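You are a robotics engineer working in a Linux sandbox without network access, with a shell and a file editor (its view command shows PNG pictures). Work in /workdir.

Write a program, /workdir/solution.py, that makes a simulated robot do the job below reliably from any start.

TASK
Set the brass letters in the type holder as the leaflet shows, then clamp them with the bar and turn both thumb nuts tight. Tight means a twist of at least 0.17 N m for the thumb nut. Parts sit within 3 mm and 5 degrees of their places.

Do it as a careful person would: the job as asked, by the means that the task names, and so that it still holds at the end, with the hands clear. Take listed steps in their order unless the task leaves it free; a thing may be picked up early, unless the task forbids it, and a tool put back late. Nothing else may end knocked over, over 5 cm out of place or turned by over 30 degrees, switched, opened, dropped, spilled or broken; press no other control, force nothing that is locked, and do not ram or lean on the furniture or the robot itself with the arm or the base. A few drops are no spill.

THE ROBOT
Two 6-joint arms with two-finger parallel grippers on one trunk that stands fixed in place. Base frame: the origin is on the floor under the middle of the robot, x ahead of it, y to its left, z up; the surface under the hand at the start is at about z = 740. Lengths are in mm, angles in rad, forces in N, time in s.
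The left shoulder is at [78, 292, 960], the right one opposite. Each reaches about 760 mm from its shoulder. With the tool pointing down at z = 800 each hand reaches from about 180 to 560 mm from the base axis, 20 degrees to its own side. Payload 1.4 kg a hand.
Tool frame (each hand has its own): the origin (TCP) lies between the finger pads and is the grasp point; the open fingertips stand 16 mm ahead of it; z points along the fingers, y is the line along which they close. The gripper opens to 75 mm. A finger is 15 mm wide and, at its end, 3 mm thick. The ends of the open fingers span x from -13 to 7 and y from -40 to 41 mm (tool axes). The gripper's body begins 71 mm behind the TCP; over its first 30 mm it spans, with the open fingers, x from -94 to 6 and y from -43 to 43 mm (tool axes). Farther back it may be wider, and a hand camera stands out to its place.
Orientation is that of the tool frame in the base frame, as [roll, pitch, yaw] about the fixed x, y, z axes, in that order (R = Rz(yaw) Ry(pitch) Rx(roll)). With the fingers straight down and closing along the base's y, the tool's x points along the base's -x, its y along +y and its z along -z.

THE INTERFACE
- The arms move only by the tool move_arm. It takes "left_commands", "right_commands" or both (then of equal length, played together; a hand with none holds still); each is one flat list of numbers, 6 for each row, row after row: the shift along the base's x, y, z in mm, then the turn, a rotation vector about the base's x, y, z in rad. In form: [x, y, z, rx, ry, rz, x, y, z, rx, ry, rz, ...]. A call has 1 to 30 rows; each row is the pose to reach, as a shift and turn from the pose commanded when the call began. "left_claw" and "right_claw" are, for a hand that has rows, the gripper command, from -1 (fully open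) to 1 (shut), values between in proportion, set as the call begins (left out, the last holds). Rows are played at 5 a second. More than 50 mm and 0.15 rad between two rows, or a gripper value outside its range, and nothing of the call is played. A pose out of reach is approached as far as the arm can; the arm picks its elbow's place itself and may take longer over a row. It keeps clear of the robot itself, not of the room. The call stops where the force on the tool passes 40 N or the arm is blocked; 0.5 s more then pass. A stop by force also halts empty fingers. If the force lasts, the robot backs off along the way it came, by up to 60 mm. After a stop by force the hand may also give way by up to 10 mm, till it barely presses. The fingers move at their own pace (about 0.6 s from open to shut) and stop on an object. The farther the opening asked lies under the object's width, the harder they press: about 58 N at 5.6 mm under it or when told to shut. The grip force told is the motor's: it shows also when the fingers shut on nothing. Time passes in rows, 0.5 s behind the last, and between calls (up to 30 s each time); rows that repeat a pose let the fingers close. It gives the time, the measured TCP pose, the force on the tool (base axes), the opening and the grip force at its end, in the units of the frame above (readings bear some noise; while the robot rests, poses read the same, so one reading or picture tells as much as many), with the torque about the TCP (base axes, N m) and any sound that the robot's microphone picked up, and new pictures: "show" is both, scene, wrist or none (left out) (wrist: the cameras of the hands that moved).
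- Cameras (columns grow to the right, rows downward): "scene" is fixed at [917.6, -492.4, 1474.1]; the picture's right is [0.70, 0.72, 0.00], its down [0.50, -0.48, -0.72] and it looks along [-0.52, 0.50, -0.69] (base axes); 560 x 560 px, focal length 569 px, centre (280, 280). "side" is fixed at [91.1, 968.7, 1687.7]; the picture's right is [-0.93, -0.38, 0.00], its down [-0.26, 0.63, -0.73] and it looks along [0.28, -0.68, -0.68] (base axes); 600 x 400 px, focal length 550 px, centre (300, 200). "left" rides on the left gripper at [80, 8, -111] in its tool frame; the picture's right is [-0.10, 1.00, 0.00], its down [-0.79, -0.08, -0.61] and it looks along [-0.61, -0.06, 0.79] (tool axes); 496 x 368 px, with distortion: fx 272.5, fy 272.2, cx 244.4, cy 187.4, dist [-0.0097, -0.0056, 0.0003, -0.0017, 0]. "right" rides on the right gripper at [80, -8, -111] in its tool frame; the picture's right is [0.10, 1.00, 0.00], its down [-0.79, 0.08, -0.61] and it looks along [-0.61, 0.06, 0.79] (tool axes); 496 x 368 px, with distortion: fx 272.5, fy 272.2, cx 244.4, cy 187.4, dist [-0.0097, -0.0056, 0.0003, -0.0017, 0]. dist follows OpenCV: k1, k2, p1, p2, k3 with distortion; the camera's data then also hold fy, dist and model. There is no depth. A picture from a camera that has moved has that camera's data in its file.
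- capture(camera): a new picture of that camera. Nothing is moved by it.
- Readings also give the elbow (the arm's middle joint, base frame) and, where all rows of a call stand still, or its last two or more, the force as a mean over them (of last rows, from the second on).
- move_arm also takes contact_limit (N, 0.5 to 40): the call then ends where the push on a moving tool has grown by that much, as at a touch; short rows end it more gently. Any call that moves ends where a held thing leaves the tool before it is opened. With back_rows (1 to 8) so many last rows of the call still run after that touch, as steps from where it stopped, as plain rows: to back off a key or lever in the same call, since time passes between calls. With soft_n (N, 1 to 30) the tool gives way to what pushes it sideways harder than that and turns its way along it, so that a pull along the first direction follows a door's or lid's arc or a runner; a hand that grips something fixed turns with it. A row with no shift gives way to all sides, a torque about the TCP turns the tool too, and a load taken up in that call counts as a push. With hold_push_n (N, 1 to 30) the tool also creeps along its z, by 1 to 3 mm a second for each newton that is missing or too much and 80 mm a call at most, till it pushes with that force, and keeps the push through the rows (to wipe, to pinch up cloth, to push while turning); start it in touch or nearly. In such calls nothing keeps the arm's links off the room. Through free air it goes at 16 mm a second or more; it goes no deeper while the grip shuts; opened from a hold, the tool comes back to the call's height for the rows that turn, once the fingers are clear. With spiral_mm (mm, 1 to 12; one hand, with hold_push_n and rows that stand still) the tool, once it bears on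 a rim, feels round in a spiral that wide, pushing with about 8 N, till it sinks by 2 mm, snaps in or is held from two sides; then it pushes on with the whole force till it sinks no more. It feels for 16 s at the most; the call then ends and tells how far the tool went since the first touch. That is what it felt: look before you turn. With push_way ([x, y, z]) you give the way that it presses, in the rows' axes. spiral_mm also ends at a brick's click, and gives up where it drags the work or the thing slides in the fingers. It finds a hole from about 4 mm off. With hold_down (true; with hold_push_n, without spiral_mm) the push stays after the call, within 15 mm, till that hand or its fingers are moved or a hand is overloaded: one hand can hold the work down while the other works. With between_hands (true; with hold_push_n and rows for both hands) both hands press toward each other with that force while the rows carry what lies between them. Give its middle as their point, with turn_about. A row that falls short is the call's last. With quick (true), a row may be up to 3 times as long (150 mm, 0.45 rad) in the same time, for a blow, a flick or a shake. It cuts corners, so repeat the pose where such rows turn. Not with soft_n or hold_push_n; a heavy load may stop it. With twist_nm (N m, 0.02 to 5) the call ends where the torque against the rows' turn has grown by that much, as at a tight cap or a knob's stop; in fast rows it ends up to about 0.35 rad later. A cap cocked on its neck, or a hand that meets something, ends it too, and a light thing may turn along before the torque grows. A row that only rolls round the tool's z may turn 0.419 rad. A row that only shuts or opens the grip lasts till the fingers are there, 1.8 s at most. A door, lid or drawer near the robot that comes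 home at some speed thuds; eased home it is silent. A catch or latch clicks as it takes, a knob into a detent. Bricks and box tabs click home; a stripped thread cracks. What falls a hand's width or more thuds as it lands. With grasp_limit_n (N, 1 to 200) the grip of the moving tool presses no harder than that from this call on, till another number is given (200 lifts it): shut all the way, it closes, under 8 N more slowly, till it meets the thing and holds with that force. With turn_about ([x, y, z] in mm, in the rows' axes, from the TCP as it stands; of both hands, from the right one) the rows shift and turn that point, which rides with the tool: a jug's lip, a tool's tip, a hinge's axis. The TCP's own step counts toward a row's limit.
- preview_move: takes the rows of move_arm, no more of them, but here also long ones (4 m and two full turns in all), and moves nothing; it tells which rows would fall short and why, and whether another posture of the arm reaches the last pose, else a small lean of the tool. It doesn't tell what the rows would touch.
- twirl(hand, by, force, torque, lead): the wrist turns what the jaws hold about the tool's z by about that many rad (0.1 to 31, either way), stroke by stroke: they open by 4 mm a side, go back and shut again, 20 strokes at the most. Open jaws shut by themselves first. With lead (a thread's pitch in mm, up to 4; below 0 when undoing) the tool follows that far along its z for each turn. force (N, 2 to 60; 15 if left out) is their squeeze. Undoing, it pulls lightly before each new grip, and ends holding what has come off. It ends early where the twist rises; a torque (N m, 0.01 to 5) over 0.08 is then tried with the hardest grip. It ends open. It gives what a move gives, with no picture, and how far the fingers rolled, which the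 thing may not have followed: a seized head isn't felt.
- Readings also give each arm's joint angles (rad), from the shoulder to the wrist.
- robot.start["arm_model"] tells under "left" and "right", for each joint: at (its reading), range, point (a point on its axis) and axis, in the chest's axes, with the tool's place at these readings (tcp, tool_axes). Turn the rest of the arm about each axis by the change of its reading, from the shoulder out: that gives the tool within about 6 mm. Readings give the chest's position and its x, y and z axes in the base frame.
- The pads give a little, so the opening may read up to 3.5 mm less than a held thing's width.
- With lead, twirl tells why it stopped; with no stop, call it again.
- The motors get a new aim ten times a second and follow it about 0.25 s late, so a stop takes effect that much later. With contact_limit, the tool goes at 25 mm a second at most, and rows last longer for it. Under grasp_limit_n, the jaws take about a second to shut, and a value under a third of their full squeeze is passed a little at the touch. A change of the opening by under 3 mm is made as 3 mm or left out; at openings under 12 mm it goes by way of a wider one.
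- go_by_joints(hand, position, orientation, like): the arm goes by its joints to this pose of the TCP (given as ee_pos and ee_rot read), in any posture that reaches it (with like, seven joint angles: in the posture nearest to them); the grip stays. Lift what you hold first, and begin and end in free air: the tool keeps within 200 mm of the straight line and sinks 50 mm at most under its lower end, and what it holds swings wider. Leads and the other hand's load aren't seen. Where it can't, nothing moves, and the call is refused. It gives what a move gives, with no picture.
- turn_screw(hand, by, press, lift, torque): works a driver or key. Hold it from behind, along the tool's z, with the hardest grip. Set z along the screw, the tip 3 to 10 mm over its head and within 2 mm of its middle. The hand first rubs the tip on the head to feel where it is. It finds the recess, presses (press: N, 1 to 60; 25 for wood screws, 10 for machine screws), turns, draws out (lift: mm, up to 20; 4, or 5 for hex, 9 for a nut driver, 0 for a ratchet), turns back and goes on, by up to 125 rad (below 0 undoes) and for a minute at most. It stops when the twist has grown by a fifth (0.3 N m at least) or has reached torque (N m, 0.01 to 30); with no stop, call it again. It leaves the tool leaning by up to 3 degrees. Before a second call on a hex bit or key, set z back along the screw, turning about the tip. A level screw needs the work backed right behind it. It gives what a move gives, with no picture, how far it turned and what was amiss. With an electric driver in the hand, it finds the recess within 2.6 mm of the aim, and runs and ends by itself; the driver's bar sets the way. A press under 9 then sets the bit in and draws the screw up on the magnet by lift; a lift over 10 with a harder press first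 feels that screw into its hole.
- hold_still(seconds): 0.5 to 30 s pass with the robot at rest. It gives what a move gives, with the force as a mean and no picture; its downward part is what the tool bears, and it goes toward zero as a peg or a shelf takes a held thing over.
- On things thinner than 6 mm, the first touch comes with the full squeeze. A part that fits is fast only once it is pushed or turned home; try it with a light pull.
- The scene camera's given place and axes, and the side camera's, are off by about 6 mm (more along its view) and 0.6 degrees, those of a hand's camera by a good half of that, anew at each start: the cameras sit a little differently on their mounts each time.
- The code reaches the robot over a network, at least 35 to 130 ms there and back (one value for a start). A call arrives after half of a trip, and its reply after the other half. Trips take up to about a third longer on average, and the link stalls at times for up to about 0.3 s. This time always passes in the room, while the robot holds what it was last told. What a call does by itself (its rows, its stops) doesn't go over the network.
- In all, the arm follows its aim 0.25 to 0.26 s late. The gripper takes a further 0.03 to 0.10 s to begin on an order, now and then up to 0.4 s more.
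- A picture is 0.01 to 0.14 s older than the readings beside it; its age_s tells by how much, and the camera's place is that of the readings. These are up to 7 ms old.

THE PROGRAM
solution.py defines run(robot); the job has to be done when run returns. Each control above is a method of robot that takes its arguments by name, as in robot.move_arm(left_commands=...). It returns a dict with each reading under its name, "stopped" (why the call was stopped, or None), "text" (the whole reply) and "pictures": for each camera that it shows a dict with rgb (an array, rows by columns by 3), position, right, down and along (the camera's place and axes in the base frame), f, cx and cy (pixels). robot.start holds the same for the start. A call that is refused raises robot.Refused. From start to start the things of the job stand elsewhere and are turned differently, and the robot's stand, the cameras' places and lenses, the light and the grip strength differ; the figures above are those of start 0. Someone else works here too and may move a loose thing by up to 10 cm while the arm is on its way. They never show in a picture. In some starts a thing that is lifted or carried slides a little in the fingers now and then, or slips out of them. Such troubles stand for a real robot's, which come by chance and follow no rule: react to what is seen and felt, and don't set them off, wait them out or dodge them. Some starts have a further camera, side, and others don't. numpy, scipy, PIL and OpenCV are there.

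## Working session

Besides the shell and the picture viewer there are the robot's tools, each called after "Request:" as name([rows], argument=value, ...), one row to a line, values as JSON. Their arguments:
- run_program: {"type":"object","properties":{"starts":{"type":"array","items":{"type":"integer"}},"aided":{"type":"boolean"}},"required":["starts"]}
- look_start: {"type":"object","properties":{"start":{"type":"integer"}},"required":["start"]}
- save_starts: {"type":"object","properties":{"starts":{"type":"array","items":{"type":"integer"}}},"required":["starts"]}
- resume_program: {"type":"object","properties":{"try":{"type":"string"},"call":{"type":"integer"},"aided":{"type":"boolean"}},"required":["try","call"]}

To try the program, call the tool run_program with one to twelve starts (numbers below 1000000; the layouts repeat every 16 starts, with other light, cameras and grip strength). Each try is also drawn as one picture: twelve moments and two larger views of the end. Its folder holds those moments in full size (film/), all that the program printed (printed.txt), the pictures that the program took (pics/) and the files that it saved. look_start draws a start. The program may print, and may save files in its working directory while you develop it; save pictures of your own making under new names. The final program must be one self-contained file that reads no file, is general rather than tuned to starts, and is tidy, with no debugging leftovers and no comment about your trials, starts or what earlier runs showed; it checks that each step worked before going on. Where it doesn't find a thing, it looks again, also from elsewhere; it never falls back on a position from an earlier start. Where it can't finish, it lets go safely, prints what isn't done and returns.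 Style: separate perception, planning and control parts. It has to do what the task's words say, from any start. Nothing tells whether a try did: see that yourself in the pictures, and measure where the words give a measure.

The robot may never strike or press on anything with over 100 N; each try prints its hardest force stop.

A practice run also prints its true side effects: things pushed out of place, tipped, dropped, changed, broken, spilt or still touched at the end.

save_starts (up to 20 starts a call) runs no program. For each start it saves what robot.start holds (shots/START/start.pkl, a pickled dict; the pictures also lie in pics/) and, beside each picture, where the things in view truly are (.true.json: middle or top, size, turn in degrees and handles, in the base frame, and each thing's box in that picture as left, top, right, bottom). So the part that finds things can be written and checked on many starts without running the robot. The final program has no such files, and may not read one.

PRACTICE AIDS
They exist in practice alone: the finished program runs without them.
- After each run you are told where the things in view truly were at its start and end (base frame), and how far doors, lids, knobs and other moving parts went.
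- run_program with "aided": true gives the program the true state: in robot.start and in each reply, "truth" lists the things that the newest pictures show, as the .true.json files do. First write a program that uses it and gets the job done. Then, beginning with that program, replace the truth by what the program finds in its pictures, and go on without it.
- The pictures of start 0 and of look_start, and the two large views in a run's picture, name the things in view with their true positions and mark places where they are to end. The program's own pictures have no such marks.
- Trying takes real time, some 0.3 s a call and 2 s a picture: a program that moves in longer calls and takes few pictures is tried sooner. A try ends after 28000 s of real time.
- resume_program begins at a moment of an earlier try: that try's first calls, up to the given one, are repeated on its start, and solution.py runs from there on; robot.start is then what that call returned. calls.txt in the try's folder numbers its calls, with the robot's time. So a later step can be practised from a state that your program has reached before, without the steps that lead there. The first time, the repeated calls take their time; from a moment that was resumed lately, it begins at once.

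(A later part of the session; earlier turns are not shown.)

```bash
cd /workdir && ls && wc -l src/*.py && ls runs | tail -20
```

```text
__pycache__
b1.py
b2.py
b3.py
build.sh
colours.pkl
dev
e1.py
e2.py
e3.py
e4.py
e5.py
e6.py
e7.py
f1.py
f10.py
f11.py
f2.py
f3.py
f4.py
f5.py
f6.py
f7.py
f8.py
f9.py
fit1.pkl
fit1.py
fit2.py
fit3.pkl
fit3.py
fit4.py
g1.pkl
g1.py
g2.pkl
g2.py
g3.pkl
g3.py
g4.py
g5.py
g6.py
g7.py
g8.py
g9.py
h1.py
h2.py
h3.py
h4.py
h5.py
h6.py
h7.py
h8.py
h9.py
k1.py
k2.py
k3.py
l1.pkl
l2.pkl
lg.sh
mkds.py
mont.py
n1.py
n2.py
n3.py
n4.py
n5.py
n6.py
o1.txt
o2.txt
p1.py
p2.py
p3.py
p4.py
pics
runs
s1.py
shots
sm.sh
solution.py
src
start0
t1.py
t10.py
t11.py
t12.py
t13.py
t14.py
t2.py
t3.py
t4.py
t5.py
t6.py
t7.py
t8.py
t9.py
tl.sh
truth.py
v1.py
v2.py
v3.py
v4.py
vr.py
vw.py
   156 src/10_base.py
   111 src/20_kit.py
   125 src/25_shape.py
   369 src/30_view.py
   251 src/35_fit.py
   425 src/45_world.py
    83 src/50_space.py
    49 src/55_route.py
   315 src/60_grasp.py
   176 src/70_hand.py
   170 src/80_skills.py
   246 src/85_work.py
   249 src/90_job.py
  2725 total
017_start7
018_start2
018_start3
019_start1
019_start7
020_start1
021_start1
022_start7
023_start7
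024_start0
024_start2
024_start3
024_start7
025_start3
026_start1
026_start4
026_start5
026_start6
026_start8
026_start9
```

```bash
cd /workdir && cat src/90_job.py
```

```text
# ======================================================================================
# The job
# ======================================================================================


class Job(Worker):
    """Decides from the state of the table what to do next, till all is done."""

    PARTS = 19  # sixteen blocks, the bar and two nuts
    PATIENCE = 60  # steps that may pass without progress

    def __init__(self, robot):
        super().__init__(robot)
        self.places = [slot_places(*row) for row in ROWS]
        self.rows = [[] for _ in ROWS]  # the blocks that stand in their places
        self.nuts = [None, None]  # the nuts on the studs
        self.untightened = [0, 1, 0]  # the first nut is tried again once the second has drawn the bar down
        self.proofed = self.upset = False
        self.spots, self.searched = [], 0

    def loose(self, kind):
        return [thing for thing in self.world.things if thing.kind == kind and thing.read and not thing.done]

    def make(self, move):
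        self.pick(move)
        self.put(self.hands[move.side], move.target)

    def clear(self, thing):
        """Take one step toward having a part read and standing free."""
        if not thing.read and thing.looks < 3:
            return self.inspect(thing)
        move = plan_away(self.world, thing)
        if move:
            return self.make(move)
        self.make_room(thing)

    def make_room(self, thing):
        """Move away a neighbour that keeps the fingers from a part. If that is no help, take the part anyhow."""
        thing.barred = []
        others = [other for other in self.world.things if other is not thing and not other.done
                  and other.kind not in ("bar", *SPARES) and norm(other.middle - thing.middle) < 70]
        for other in sorted(others, key=lambda other: norm(other.middle - thing.middle)):
            if not other.read and other.looks < 3:
                return self.inspect(other)
            move = plan_away(self.world, other)
            if move:
                return self.make(move)
        if thing.looks < 2 or thing.kind in ("bar", "lump"):
            return self.inspect(thing)
        ground = max(self.world.grounds(thing.middle + 15 * way)[-1] for way in (X, -X, Y, -Y))
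        thing.kind, thing.pose = "lump", resting("lump", RESTS[0], thing.middle, ground)
        thing.read, thing.sure, thing.looks = False, False, 3
        self.clear(thing)

    def search(self):
        """Look at the next stretch of the table, beginning where a part last went missing."""
        if self.world.lost is not None or not self.spots:
            centre = self.world.holder[:3, 3] if self.world.lost is None else self.world.lost
            self.spots, self.searched, self.world.lost = plan_search(self.world, centre), 0, None
        self.searched += 1
        self.peek(self.spots.pop(0), 280)

    def seek(self):
        """Take one step toward finding a part that is needed and not known."""
        things = sorted(self.world.things, key=lambda thing: thing.looks)
        unread = [thing for thing in things if not thing.read]
        unsure = [thing for thing in things if thing.kind in WIDTHS and not thing.sure and thing.looks < 2]
        if unread and unread[0].looks < 3:
            self.inspect(unread[0])
        elif len(things) < self.PARTS and (self.world.lost is not None or self.searched < 6):
            self.search()
        elif unread:
            self.clear(unread[self.mishaps % len(unread)])
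        elif unsure:
            self.inspect(unsure[0])
        else:
            self.search()

    def set_letter(self, row, places):
        letter, place = places[len(row)]
        blocks = self.loose(letter)
        strays = [thing for thing in self.world.things if not thing.done and self.world.on_holder(thing)]
        moves = [plan_letter(self.world, block, place) for block in blocks if not strays or strays == [block]]
        move = min(filter(None, moves), key=lambda move: move.cost, default=None)
        if move and move.last:
            self.pick(move)
            self.seat(self.hands[move.side], move.target, len(row) == len(places) - 1)
            if self.confirm(self.hands[move.side], letter, move.target):
                move.thing.pose, move.thing.done, move.thing.looks = move.target, True, 0
                row.append(move.thing)
                self.world.doubt = False
        elif move:
            self.make(move)
        elif strays:
            self.clear(max(strays, key=lambda thing: thing.middle[1] + 3 * thing.middle[2] - 8 * thing.looks))
        elif blocks:
            self.make_room(blocks[0])
        else:
            self.seek()

    def confirm(self, hand, letter, place):
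        """Whether a letter stands at its place, as seen from where the hand is or else from above."""
        if self.world.stands(self.look(hand, False), letter, place):
            return True
        view = self.peek(carry(place, TYPE_HEIGHT * Z), 170)
        return bool(view and self.world.stands(view, letter, place))

    def proofread(self):
        """Read both rows anew. From a letter that is not as it should be, the rest of its row counts as loose."""
        view = self.peek(carry(self.world.holder, TYPE_HEIGHT * Z), 200)
        for row in self.rows:
            for count, block in enumerate(row):
                if not (view and self.world.stands(view, block.kind, block.pose)
                        or self.confirm(self.nearest_hands(block.middle)[0], block.kind, block.pose)):
                    for other in row[count:]:
                        other.done = False
                    del row[count:]
                    self.peek(block.middle, 170)
                    break
        self.world.doubt = False

    @property
    def bar(self):
        return next((thing for thing in self.world.things if thing.kind == "bar"), None)

    def seek_bar(self):
        """Look for the bar, first where it was last seen, then all over the table."""
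        centre = self.calibration.fixture(2)[:3, 3] if self.world.lost is None else self.world.lost
        views, self.world.lost = [], None
        for spot in plan_search(self.world, centre):
            views += filter(None, [self.peek(spot, 350)])
            if views and self.world.find_bar(views[-3:]):
                return

    def view_bar(self, bar):
        """Look at each end of the bar from two sides. Tells whether both were found."""
        across, ends, pairs = bar.pose[:3, 0] * np.copysign(1, bar.pose[0, 0]), carry(bar.pose, STUDS), [[], []]
        for end in sorted((0, 1), key=lambda end: self.nearest_hands(ends[end])[0].side not in self.out):
            pairs[end] += filter(None, [self.peek(ends[end], 170, aslant * across - Z, observe=False) for aslant in (0, 0.65)])
        return self.world.locate_bar(bar, pairs)

    def set_bar(self):
        world, bar = self.world, self.bar
        if not bar:
            return self.seek_bar()
        if not self.view_bar(bar):
            world.things.remove(bar)
            world.lost = bar.middle
            return None
        offsets = world.holes(bar) - STUDS - BAR_SEAT * Z
        if (abs(offsets) > (8, 45, 26)).any():
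            move = plan_bar(world, bar)
            if not move:
                return self.make_room(bar)
            self.pick(move)
            return self.lay_bar(self.hands[move.side], move.target)
        ends = np.flatnonzero(norm(offsets) > 4)
        moves = [(move, end) for end in ends for move in [plan_bar_end(world, bar, end)] if move]
        if moves:  # an end that has fallen short of its stud comes first
            self.lower_bar_end(*min(moves, key=lambda entry: entry[0].cost + offsets[entry[1], 2] / 4))
        elif not len(ends):
            bar.pose, bar.done = world.holder @ pose(BAR_SEAT * Z), True

    def set_nut(self, end):
        nuts = self.loose("nut")
        plans = [plan for plan in (plan_nut(self.world, nut, end) for nut in nuts if nut.upright) if plan[0]]
        move, stroke = min(plans, key=lambda plan: plan[0].cost, default=(None, None))
        if move and move.last:
            self.pick(move)
            self.start_nut(self.hands[move.side], stroke, move.grasp)
            move.thing.pose, move.thing.done = stroke.stud @ pose(THREAD_TOP * Z), True
            self.nuts[end] = move.thing
        elif move:
            self.make(move)
        elif nuts:
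            self.clear(nuts[self.mishaps % len(nuts)])
        else:
            self.seek()

    def tighten(self, end):
        nut = self.nuts[end]
        stroke = min(sum(plan_strokes(self.world, end, [nut]), []), key=lambda stroke: stroke.cost)
        height, torque = self.run_down(stroke, end)
        if height is None:
            view = self.peek(nut.middle, 170, (0.5, 0, -1))
            height = view and self.world.nut_height(view, end)
        if height is None:
            self.world.things.remove(nut)
            self.world.lost, self.nuts[end] = nut.middle, None
        else:
            nut.pose = stroke.stud @ pose(height * Z)
            if torque >= self.TIGHT and height < CLAMPED + 2.5:
                self.untightened.pop(0)

    def advance(self):
        """Do the next thing that needs doing."""
        unset = [(row, places) for row, places in zip(self.rows, self.places) if len(row) < len(places)]
        covered = self.bar and self.world.on_holder(self.bar) and not unset
        if not self.surveyed:
            self.survey()
        elif not covered and (self.world.doubt or not (unset or self.proofed)):
            self.proofread()
            self.proofed = not unset
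        elif unset:
            self.proofed = False
            self.set_letter(*unset[0])
        elif not (self.bar and self.bar.done):
            self.set_bar()
        elif self.nuts[self.untightened[0]]:
            self.tighten(self.untightened[0])
        else:
            self.set_nut(self.untightened[0])

    def undone(self):
        """What is still to be done, in words."""
        steps = [f"setting {word[len(row):]} of {word}" for row, (word, *_) in zip(self.rows, ROWS) if len(row) < len(word)]
        steps += [] if self.bar and self.bar.done else ["laying the bar"]
        return steps + [f"tightening the {('right', 'left')[end]} nut" for end in sorted(set(self.untightened))]

    def attempt(self, step):
        """Take a step, after clearing up from a mishap in the one before. Tells whether it went through."""
        try:
            if self.upset:
                self.recover()
            self.upset = False
            step()
        except Exception as trouble:  # whatever it was, things are looked at anew
            print(f"Trying again: {trouble}.")
            self.upset, self.mishaps = True, self.mishaps + 1
        return not self.upset

    def withdraw(self):
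        for side in sorted(self.out):
            self.park(self.hands[side])

    def run(self):
        best, idle = 0, 0
        while self.undone() and idle < self.PATIENCE:
            self.attempt(self.advance)
            progress = sum(thing.done for thing in self.world.things) + 3 - len(self.untightened)
            best, idle = (progress, 0) if progress > best else (best, idle + 1)
        if not any(self.attempt(self.withdraw) for _ in range(4)):
            for hand in self.hands.values():
                hand.grip(OPEN)
        print("Not done: " + "; ".join(self.undone()) + "." if self.undone() else "The type is set and clamped.")


def run(robot):
    Job(robot).run()
```

```bash
cd /workdir && cat src/85_work.py src/80_skills.py
```

```text
# ======================================================================================
# Control: handling the parts
# ======================================================================================


class Worker(Scout):
    """Takes parts up and sets them down. A held part is not among the world's things."""

    BAR_GRIP, NUT_GRIP = 30.0, 20.0
    TIGHT = 0.26  # N m beyond the arm's own friction; 0.17 is asked for

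    def take_hold(self, move, force=200.0):
        hand, thing, kind = self.hands[move.side], move.thing, move.thing.kind
        planned = thing.pose
        thing.barred.append((move.side, move.grasp))
        self.travel_to(hand, standoff(planned @ move.grasp), move.width + move.play)
        view = self.look(hand, thing.read)
        change = gap(thing.pose, planned)
        if thing not in self.world.things or thing.kind != kind or norm(change[:3]) > 9 or norm(change[3:]) > 12 * DEG:
            thing.barred.pop()
            raise Interrupted(f"the {kind} is not as it was")
        place = self.world.pinpoint(view, thing)
        goal = place @ move.grasp
        if self.world.space([thing]).room(thing.pose @ move.grasp, move.width + move.play) < -1.5:
            raise Interrupted(f"something is in the way at the {kind}")
        above = nudge(goal, 0.55 * gap(standoff(goal), goal))
        if not hand.reaches(hand.line([above, goal])):
            raise Interrupted(f"the {move.side} arm cannot get at the {kind}")
        hand.arrive(above, 3.0)
        hand.go(goal, 7.0)
        if norm(gap(goal, hand.tool)[:3]) > 2.5:
            hand.press(goal, 0 * Z, 6)
        offset = gap(inv(hand.tool) @ place, inv(move.grasp)) * (1, 0, 1, 0, 1, 0)
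        hand.grip(0, force)
        if not thing.read:
            thing.looks = 0
        if not (-3.5 < hand.opening - move.width < 1.5 if thing.read else hand.opening > 6):
            raise Interrupted(f"the {move.side} hand did not get hold of the {kind}")
        hand.held, hand.hold, hand.width = thing, nudge(inv(move.grasp), offset), hand.opening + 0.8
        self.world.things.remove(thing)
        return hand

    def pick(self, move):
        hand = self.take_hold(move)
        move.thing.barred = []
        hand.go(standoff(hand.tool))

    def let_go(self, hand, bearing=True):
        thing = hand.held
        thing.pose, hand.held = hand.tool @ hand.hold, None
        thing.grain, thing.views, thing.looks = 9.0, [], 0
        self.world.things.append(thing)
        if bearing:
            hand.relax()
        hand.grip(hand.width + 9)
        hand.go(standoff(hand.tool))

    def bring(self, hand, target):
        """Carry the held part over a pose, and see how it sits in the fingers."""
        self.travel_to(hand, standoff(target @ inv(hand.hold)))
        return self.look(hand)

    def put(self, hand, target):
        """Set the held part down on a level top."""
        thing = hand.held
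        self.bring(hand, target)
        goal = target @ inv(hand.hold)
        if self.world.space().room(goal, hand.width + 9) < -1.5 or self.world.crowded(target, thing.kind):
            raise Interrupted("the place to put it down is not free")
        hand.go(shifted(goal, 8 * Z))
        hand.go(shifted(goal, (-2.5 if thing.read else -6.0) * Z), 4.0, free=False)
        self.let_go(hand)
        thing.pose = self.world.settled(thing)
        self.look(hand)

    def seat(self, hand, goal, last):
        """Set the held block in its slot, one edge of its foot first, and slide it up to its neighbour.

        The last block of a row has no room to spare, so it goes down along its neighbour's side.
        """
        world, kind, depth = self.world, hand.held.kind, RAIL - FLOOR
        axes, outward = world.holder[:3, :3], np.sign(carry(inv(world.holder), goal[:3, 3])[0])
        at = lambda *offset: in_slot(world, goal, *offset) @ inv(hand.hold)
        inside = lambda: gap(hand.tool @ hand.hold, goal)[2] < 0.6 * depth
        y, away, along = (0.0, 3, axes @ (0, -2.5, 0)) if last else (8.5, 0, 0 * Z)
        self.bring(hand, in_slot(world, goal, 2, 10, 0, SLOT_TILT, away))
        world.doubt = True
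        for x in (2.5, 1.5, 3.5):
            hand.arrive(at(x, 10, depth + 8, SLOT_TILT, away), 1.5)
            self.look(hand, False)
            if last:
                hand.go(at(x, 0, depth + 6, SLOT_TILT, away), 3.0, 1.6 * along, False)
                hand.press(at(x, 0, depth + 6, SLOT_TILT, away), along)
            hand.go(at(x, y, depth - 1.5, SLOT_TILT, away), 3.0, along, False)
            hand.go([at(-2, y, depth - 2.5, SLOT_TILT, away), at(-1.5, y, 0.5, 2, away / 2)], 2.5,
                    along + axes @ (-0.5, 0, -0.5), False)
            for push in (1.5, 3.0, 4.5):
                if not inside():
                    hand.press(at(-2, y, 2, SLOT_TILT - 2, away), 0.7 * along + axes @ (-push, 0, -0.5), 12, 1.55)
            if inside():
                break
            hand.relax()
            hand.go(shifted(hand.tool, 8 * Z), 4.0, free=False)
        else:
            raise Interrupted(f"the {kind} does not go into its slot")
        hand.go(at(0, -1, 1), 3.0, axes @ (0, -3, 0), False)
        hand.press(at(0, 0, 0), axes @ (1.5 * outward, -3, -2))
        self.let_go(hand)

    def lay_bar(self, hand, goal):
        """Bring the held bar over the studs and let it go just above them."""
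        self.bring(hand, goal)
        hand.arrive(shifted(goal @ inv(hand.hold), 9 * Z), 2.0)
        self.look(hand, False)
        hand.arrive(goal @ inv(hand.hold), 1.0)
        self.let_go(hand, False)

    def feel(self, hand, at, hole, load=0 * Z):
        """Feel a hole of the held part onto a stud, by landing on its tip and sliding about. Tells whether it sank on.

        at gives the tool's pose for a shift of the hole from the tip; load is the part's weight that others bear.
        """
        tip, groping = carry(at(0 * Z) @ hand.hold, hole), Groping()
        shift = lambda: carry(hand.tool @ hand.hold, hole) - tip
        for _ in range(6):
            aim = groping.landing()
            hand.go([at(shift() * (1, 1, 0) + (aim[2] + 4) * Z), at(aim + 4 * Z)], 3.0, load, False)
            hand.go(at(aim - Z), 2.0, load - Z, False)
            hand.press(at(aim - 4 * Z), load - 1.5 * Z, 10, 1.55)
            groping.strays.append((shift() - aim) * (1, 1, 0))
            if groping.sank(shift(), shift()):
                return True
            for _ in range(3):
                start = shift()
                aim = groping.sweep(start)
                hand.press(at(aim - 4 * Z), load - Z + 0.6 * unit((aim - start) * (1, 1, 0)), 10, 1.55)
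                if groping.sank(start, shift()):
                    return True
        return False

    def lower_bar_end(self, move, end):
        """Take one end of the bar that lies on the studs, feel its hole onto the stud and bring it down."""
        tips = carry(self.world.holder, STUDS + STUD_TOP * Z)
        far = carry(self.world.holder, STUDS[1 - end] + self.world.holes(move.thing)[1 - end, 2] * Z)
        hand, load = self.take_hold(move, self.BAR_GRIP), -WEIGHTS["bar"] / 2 * Z
        at = lambda shift: bar_between(tips[end] + shift, far) @ inv(hand.hold)
        if self.feel(hand, at, STUDS[end], load):
            hand.go(at((BAR_SEAT - STUD_TOP) * Z), 3.0, load - 2 * Z, False)
            hand.press(at((BAR_SEAT - STUD_TOP) * Z), load - 4 * Z, 12, 1.55)
        self.let_go(hand)

    def pinch_nut(self, hand, force):
        hand.grip(0, force)
        if abs(hand.opening - 2 * NUT_RADIUS) > 3.5:
            raise Interrupted("the nut is not between the fingers")

    def turn(self, hand, stroke, height):
        """One clockwise stroke, with a grip that slips before the thread is harmed."""
        self.pinch_nut(hand, self.NUT_GRIP)
        turned = np.linspace(0, stroke.angle, int(stroke.angle / 0.135) + 2)[1:]
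        hand.glide(hand.joints(stroke.tool(height - PITCH * turned / 2 / np.pi, turned)), force=-1.5 * Z, free=False)

    def pull_tight(self, hand, stroke, height):
        """Turn the nut on in small steps with the hardest grip till it resists enough. Gives the torque that it took.

        The first steps are made with open fingers, and tell how much of the reading is the arm's own.
        """
        def step(turned):
            hand.glide(hand.joints(stroke.tool(height, np.array([turned]))), free=False)
            return hand.twist()

        turned, torque, most = 10 * DEG, 0.0, 0.0
        idle = np.mean([step(share * turned) for share in (0.4, 0.7, 1.0)])
        self.pinch_nut(hand, 200.0)
        while most < self.TIGHT and turned < stroke.angle:
            turned += (5.0 if torque < 0.1 else 2.5) * DEG
            torque = step(turned) - idle
            most = max(most, torque)
        return most

    def start_nut(self, hand, stroke, grasp):
        """Feel the held nut onto its stud and give it the first turn."""
        goal = stroke.tool(STUD_TOP) @ inv(grasp)
        at = lambda shift: shifted(goal, shift) @ inv(hand.hold)
        self.bring(hand, goal)
        for _ in range(2):
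            hand.arrive(at(7 * Z), 2.0)
            if not self.look(hand, False).held and hand.opening < NUT_RADIUS:
                raise Interrupted("the nut is no longer between the fingers")
            if self.feel(hand, at, 0 * Z):
                break
            hand.relax()
            hand.go(shifted(hand.tool, 7 * Z), 4.0, free=False)
        else:
            raise Interrupted("the nut does not go onto its stud")
        felt = hand.tool @ hand.hold  # the touch tells better than the pictures how deep it sits in the fingers
        hand.hold = inv(hand.tool) @ shifted(felt, (TABLE + THREAD_TOP - felt[2, 3]) * Z)
        hand.press(at((THREAD_TOP - STUD_TOP) * Z), -2 * Z, 8)
        self.turn(hand, replace(stroke, pinch=stroke.pinch @ inv(grasp) @ inv(hand.hold)), THREAD_TOP)
        self.let_go(hand)

    def run_down(self, stroke, end):
        """Turn the nut on a stud by a few strokes, and tight if it gets home. Gives its height and the torque it took."""
        hand, wide = self.hands[stroke.side], 2 * NUT_RADIUS + 11
        self.travel_to(hand, standoff(stroke.tool(THREAD_TOP)), wide)
        height = self.world.nut_height(self.look(hand, False), end)
        if height is None:
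            return None, 0.0
        height, lead, torque = np.clip(height, CLAMPED, STUD_TOP), PITCH * stroke.angle / 2 / np.pi, 0.0
        needed, most = int((height - CLAMPED + 0.6) / lead), int(7 * np.pi / stroke.angle)
        hand.arrive(stroke.tool(height + 16), 2.0)
        hand.go(stroke.tool(height), 5.0)
        for count in range(min(needed, most)):
            self.turn(hand, stroke, height)
            height = max(height - lead, CLAMPED)
            hand.relax()
            hand.grip(wide)
            if count + 1 < most or needed <= most:
                hand.glide(hand.joints(stroke.tool(height, np.linspace(stroke.angle, 0, int(stroke.angle / 0.135) + 2)[1:])))
        if needed <= most:
            torque = self.pull_tight(hand, stroke, height)
            hand.relax()
            hand.grip(wide)
        hand.go(standoff(hand.tool))
        return self.world.nut_height(self.look(hand, False), end), torque

    def recover(self):
        """After a mishap: get clear of things, put down what is still held, and see where it went."""
        for hand in [self.hands[side] for side in self.out]:
            if hand.held:
                hand.grip(0, rows=4)
                if hand.opening < max(hand.width - 9, 6):
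                    self.world.lost, hand.held = carry(hand.tool, hand.hold[:3, 3]), None
            if not hand.held:
                hand.grip(min(max(hand.opening, hand.width) + 9, OPEN))
            if self.world.space().clearance(hand.tool, hand.balls()) < 14 and hand.tool[2, 3] < CRUISE + 40:
                hand.go(standoff(hand.tool))
            hand.find_aim()
            self.look(hand, self.surveyed)
            if hand.held:
                targets = plan_aside(self.world, hand.side, hand.held, hand.hold, hand.width)
                if not targets:
                    raise Interrupted(f"there is no place to put the {hand.held.kind} down")
                self.put(hand, targets[self.mishaps % len(targets)])


# ======================================================================================
# Control: going about and looking
# ======================================================================================


class Scout:
    """Moves the hands about the table, one at a time, and looks at things with them."""

    def __init__(self, robot):
        self.robot = robot
        self.world = World(robot.start)
        self.calibration = self.world.calibration
        self.hands = {side: Hand(robot, side, self.world.chains[side], self.calibration) for side in SIDES}
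        self.out = set(SIDES)  # hands that are not parked
        self.surveyed, self.mishaps = False, 0

    def travel(self, hand, goals, opening=None):
        """Go to the first of these joint goals that has a clear route. Tells whether one had."""
        if len(goals):
            for side in self.out - {hand.side}:
                self.park(self.hands[side])
            self.out.add(hand.side)
        return self._move(hand, goals, opening)

    def _move(self, hand, goals, opening=None):
        space, balls = self.world.space(), hand.balls(opening)
        for goal in goals[:12]:
            routes = plan_route(self.calibration, hand.side, space, balls, hand.q, goal)
            for path, _ in zip(routes, range(4)):
                if hand.reaches(path):
                    hand.bias = np.eye(4)
                    hand.glide(path, opening)
                    hand.find_aim()
                    return True
        return False

    def travel_to(self, hand, tool, opening=None):
        goal = self.calibration.joints(hand.side, tool)
        if not (hand.chain.slack(goal) > 0.025 and self.travel(hand, [goal], opening)):
            raise Interrupted(f"the {hand.side} arm finds no way there")

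    def park(self, hand):
        outward = np.sign(hand.chain.base[1])
        rests = [pointing_down((290, y * outward, 960), turn * outward) for y, turn in ((420, 0.4), (480, 0.7))]
        if not self._move(hand, hand.chain.joints(np.array(rests)), OPEN):
            raise Interrupted(f"the {hand.side} arm finds no way to its rest")
        self.out.discard(hand.side)

    def look(self, hand, observe=True):
        """Take a picture, and learn from it where the hand, what it holds and the things round it are."""
        view, held = View(hand.picture(), hand.side, hand.opening), hand.held
        covers = self.world.pieces() + (pieces_of(held.kind, hand.tool @ hand.hold) if held else [])
        view.support = self.calibration.locate(view, hand.q, hand.lash, covers)
        hand.bias = view.tool @ inv(self.calibration.tool(hand.side, hand.q, hand.lash))
        if held:
            held.pose = view.tool @ hand.hold
            view.held = self.world.find_held(view, held)
            if view.held:
                held.pose, hand.hold = view.held.pose, inv(view.tool) @ view.held.pose
            view.hidden |= view.paint(pieces_of(held.kind, held.pose), 4 if view.held else 16)
        if observe:
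            self.world.observe(view)
        return view

    def look_at(self, hand, target, distance, sight=-Z, yaw=None, observe=True):
        """Go where the camera sees a point and take a picture; None if this hand cannot."""
        goals = plan_vantage(self.calibration, hand.side, self.world.space(), hand.balls(OPEN), hand.q,
                             np.asarray(target, float), distance, unit(np.asarray(sight, float)), yaw)
        return self.look(hand, observe) if self.travel(hand, goals, OPEN) else None

    def nearest_hands(self, point):
        return sorted(self.hands.values(), key=lambda hand: norm(hand.chain.base - point) - 60 * (hand.side in self.out))

    def peek(self, point, distance, sight=-Z, observe=True):
        """Look at a point with whichever hand can."""
        views = (self.look_at(hand, point, distance + more, sight, None, observe)
                 for more in (0, 60) for hand in self.nearest_hands(point))
        return next(filter(None, views), None)

    def inspect(self, thing):
        """Have one more close look at a thing whose face is unread: from above, or at one of its ends."""
        thing.looks += 1
        normal = thing.pose[:3, 2] * (1, 1, 0)
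        if norm(normal) < 0.5:
            normal = carry(spin(Z, 2.1 * thing.looks), -X) * (thing.looks > 1)
        elif thing.looks % 2 == 0:
            normal = -normal
        self.peek(thing.middle, 170, -normal - 0.9 * Z)

    def survey(self):
        """Calibrate both hands, find the fixtures and go over the trays."""
        for side in SIDES[::-1]:
            self.learn_fingers(self.hands[side], self.find_holder(self.hands[side]))
        self.calibration.anchor()
        for side in SIDES:
            views = self.scan_tray(self.hands[side])
            if side == "right":
                self.world.find_bar(views)
            for view in views[::-1]:
                self.world.observe(view)
            for _ in range(3):
                for thing in [thing for thing in self.world.things if not thing.read]:
                    if thing in self.world.things and not thing.read and thing.looks < 3:
                        self.inspect(thing)
        self.surveyed = True

    def find_holder(self, hand):
        """Find the holder by its red stripe, and calibrate this hand on it."""
        calibration, outward = self.calibration, np.sign(hand.chain.base[1])
        places = [np.array([x, y, TABLE]) for y in (-50, 150, -250) for x in (440, 540, 340)]
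        place = self.world.holder[:3, 3] if calibration.known[0] else places.pop(0)
        middle = (STRIPE[0] + STRIPE[1]) / 2
        for attempt in range(14):
            sight = unit(np.array([0.45, -(0.25, 0.1, 0.4)[attempt % 3] * outward, -1]))
            goals = plan_vantage(calibration, hand.side, self.world.space(), hand.balls(), hand.q,
                                 place - (10 + 15 * (attempt % 2)) * X, 370, sight, 0.0)
            stripe = None
            if self.travel(hand, goals):
                view = View(hand.picture(), hand.side, hand.opening)
                calibration.foresee(view, hand.q, hand.lash)
                stripe = find_stripe(view)
            if stripe is None:
                place = places[attempt % len(places)]
                continue
            ends = view.on_level(stripe[0], TABLE + RAIL)
            yaw = heading(ends[1] - ends[0]) - np.pi / 2
            place = carry(pose(ends.mean(0), yaw * Z), (-middle, 0, -RAIL))
            if stripe[1]:
                if not any(calibration.records.values()):
                    calibration.add_fixture(0, [*place[:2], yaw])
                hint = np.array([[middle, -STRIPE[2], RAIL], [middle, STRIPE[2], RAIL]]), stripe[0]
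                if calibration.locate(view, hand.q, hand.lash, hint=hint) > 150:
                    break
        else:
            raise Interrupted("the type holder was not found")
        views = [view]
        for y, distance, sight, yaw in ((0, 300, (0.5, -0.3, -1), 0), (20, 270, (0.2, -0.6, -1), -45),
                                        (0, 220, (0.1, -0.5, -1), -90), (70, 240, (0.5, -0.1, -1), -60),
                                        (60, 220, (0.6, -0.2, -1), 25), (90, 260, (0.3, 0, -1), -10)):
            views.append(self.look_at(hand, carry(self.world.holder, (0, y * outward, RAIL)), distance,
                                      np.multiply(sight, (1, outward, 1)), yaw * outward * DEG, False))
        return [view for view in views if view]

    def scan_tray(self, hand):
        """Pictures that cover the tray on this hand's side and the table round it."""
        calibration, outward = self.calibration, np.sign(hand.chain.base[1])
        index, views = 1 + SIDES.index(hand.side), []
        aside = lambda points: carry(inv(self.world.holder), points)[..., 1] * outward > HOLDER_HALF[1]
        for x, y, yaw in ((-30, 290, 0), (-100, 290, 20), (40, 290, -20), (-30, 400, 0), (-30, 220, 0)):
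            if calibration.known[index]:
                break
            views.append(self.look_at(hand, carry(self.world.holder, (x, y * outward, 0)), 400, -Z, yaw * outward * DEG, False))
            found, share = find_patch([view for view in views if view], is_blue, np.array(FELT_HALF), FELT, 4.0, aside)
            if share > 0.6:
                calibration.add_fixture(index, found)
                views[-1] = self.look(hand, False)
        if not calibration.known[index]:
            raise Interrupted(f"the {hand.side} tray was not found")
        for x, y in ((-150, -90), (-150, 90), (-20, 100), (120, 90), (120, -90), (-20, -90)):
            target = carry(calibration.fixture(index), (x, y * outward, 20))
            views.append(self.look_at(hand, target, 270, -Z, 0.0, False))
        return [view for view in views if view]

    def learn_fingers(self, hand, views):
        """The fingers stay dark while the background changes: fit the camera to their outline."""
        blend = copy(views[0])
        blend.rgb = np.percentile([view.rgb for view in views], 75, axis=0).astype(np.float32)
        return self.calibration.fit_fingers(blend)
```

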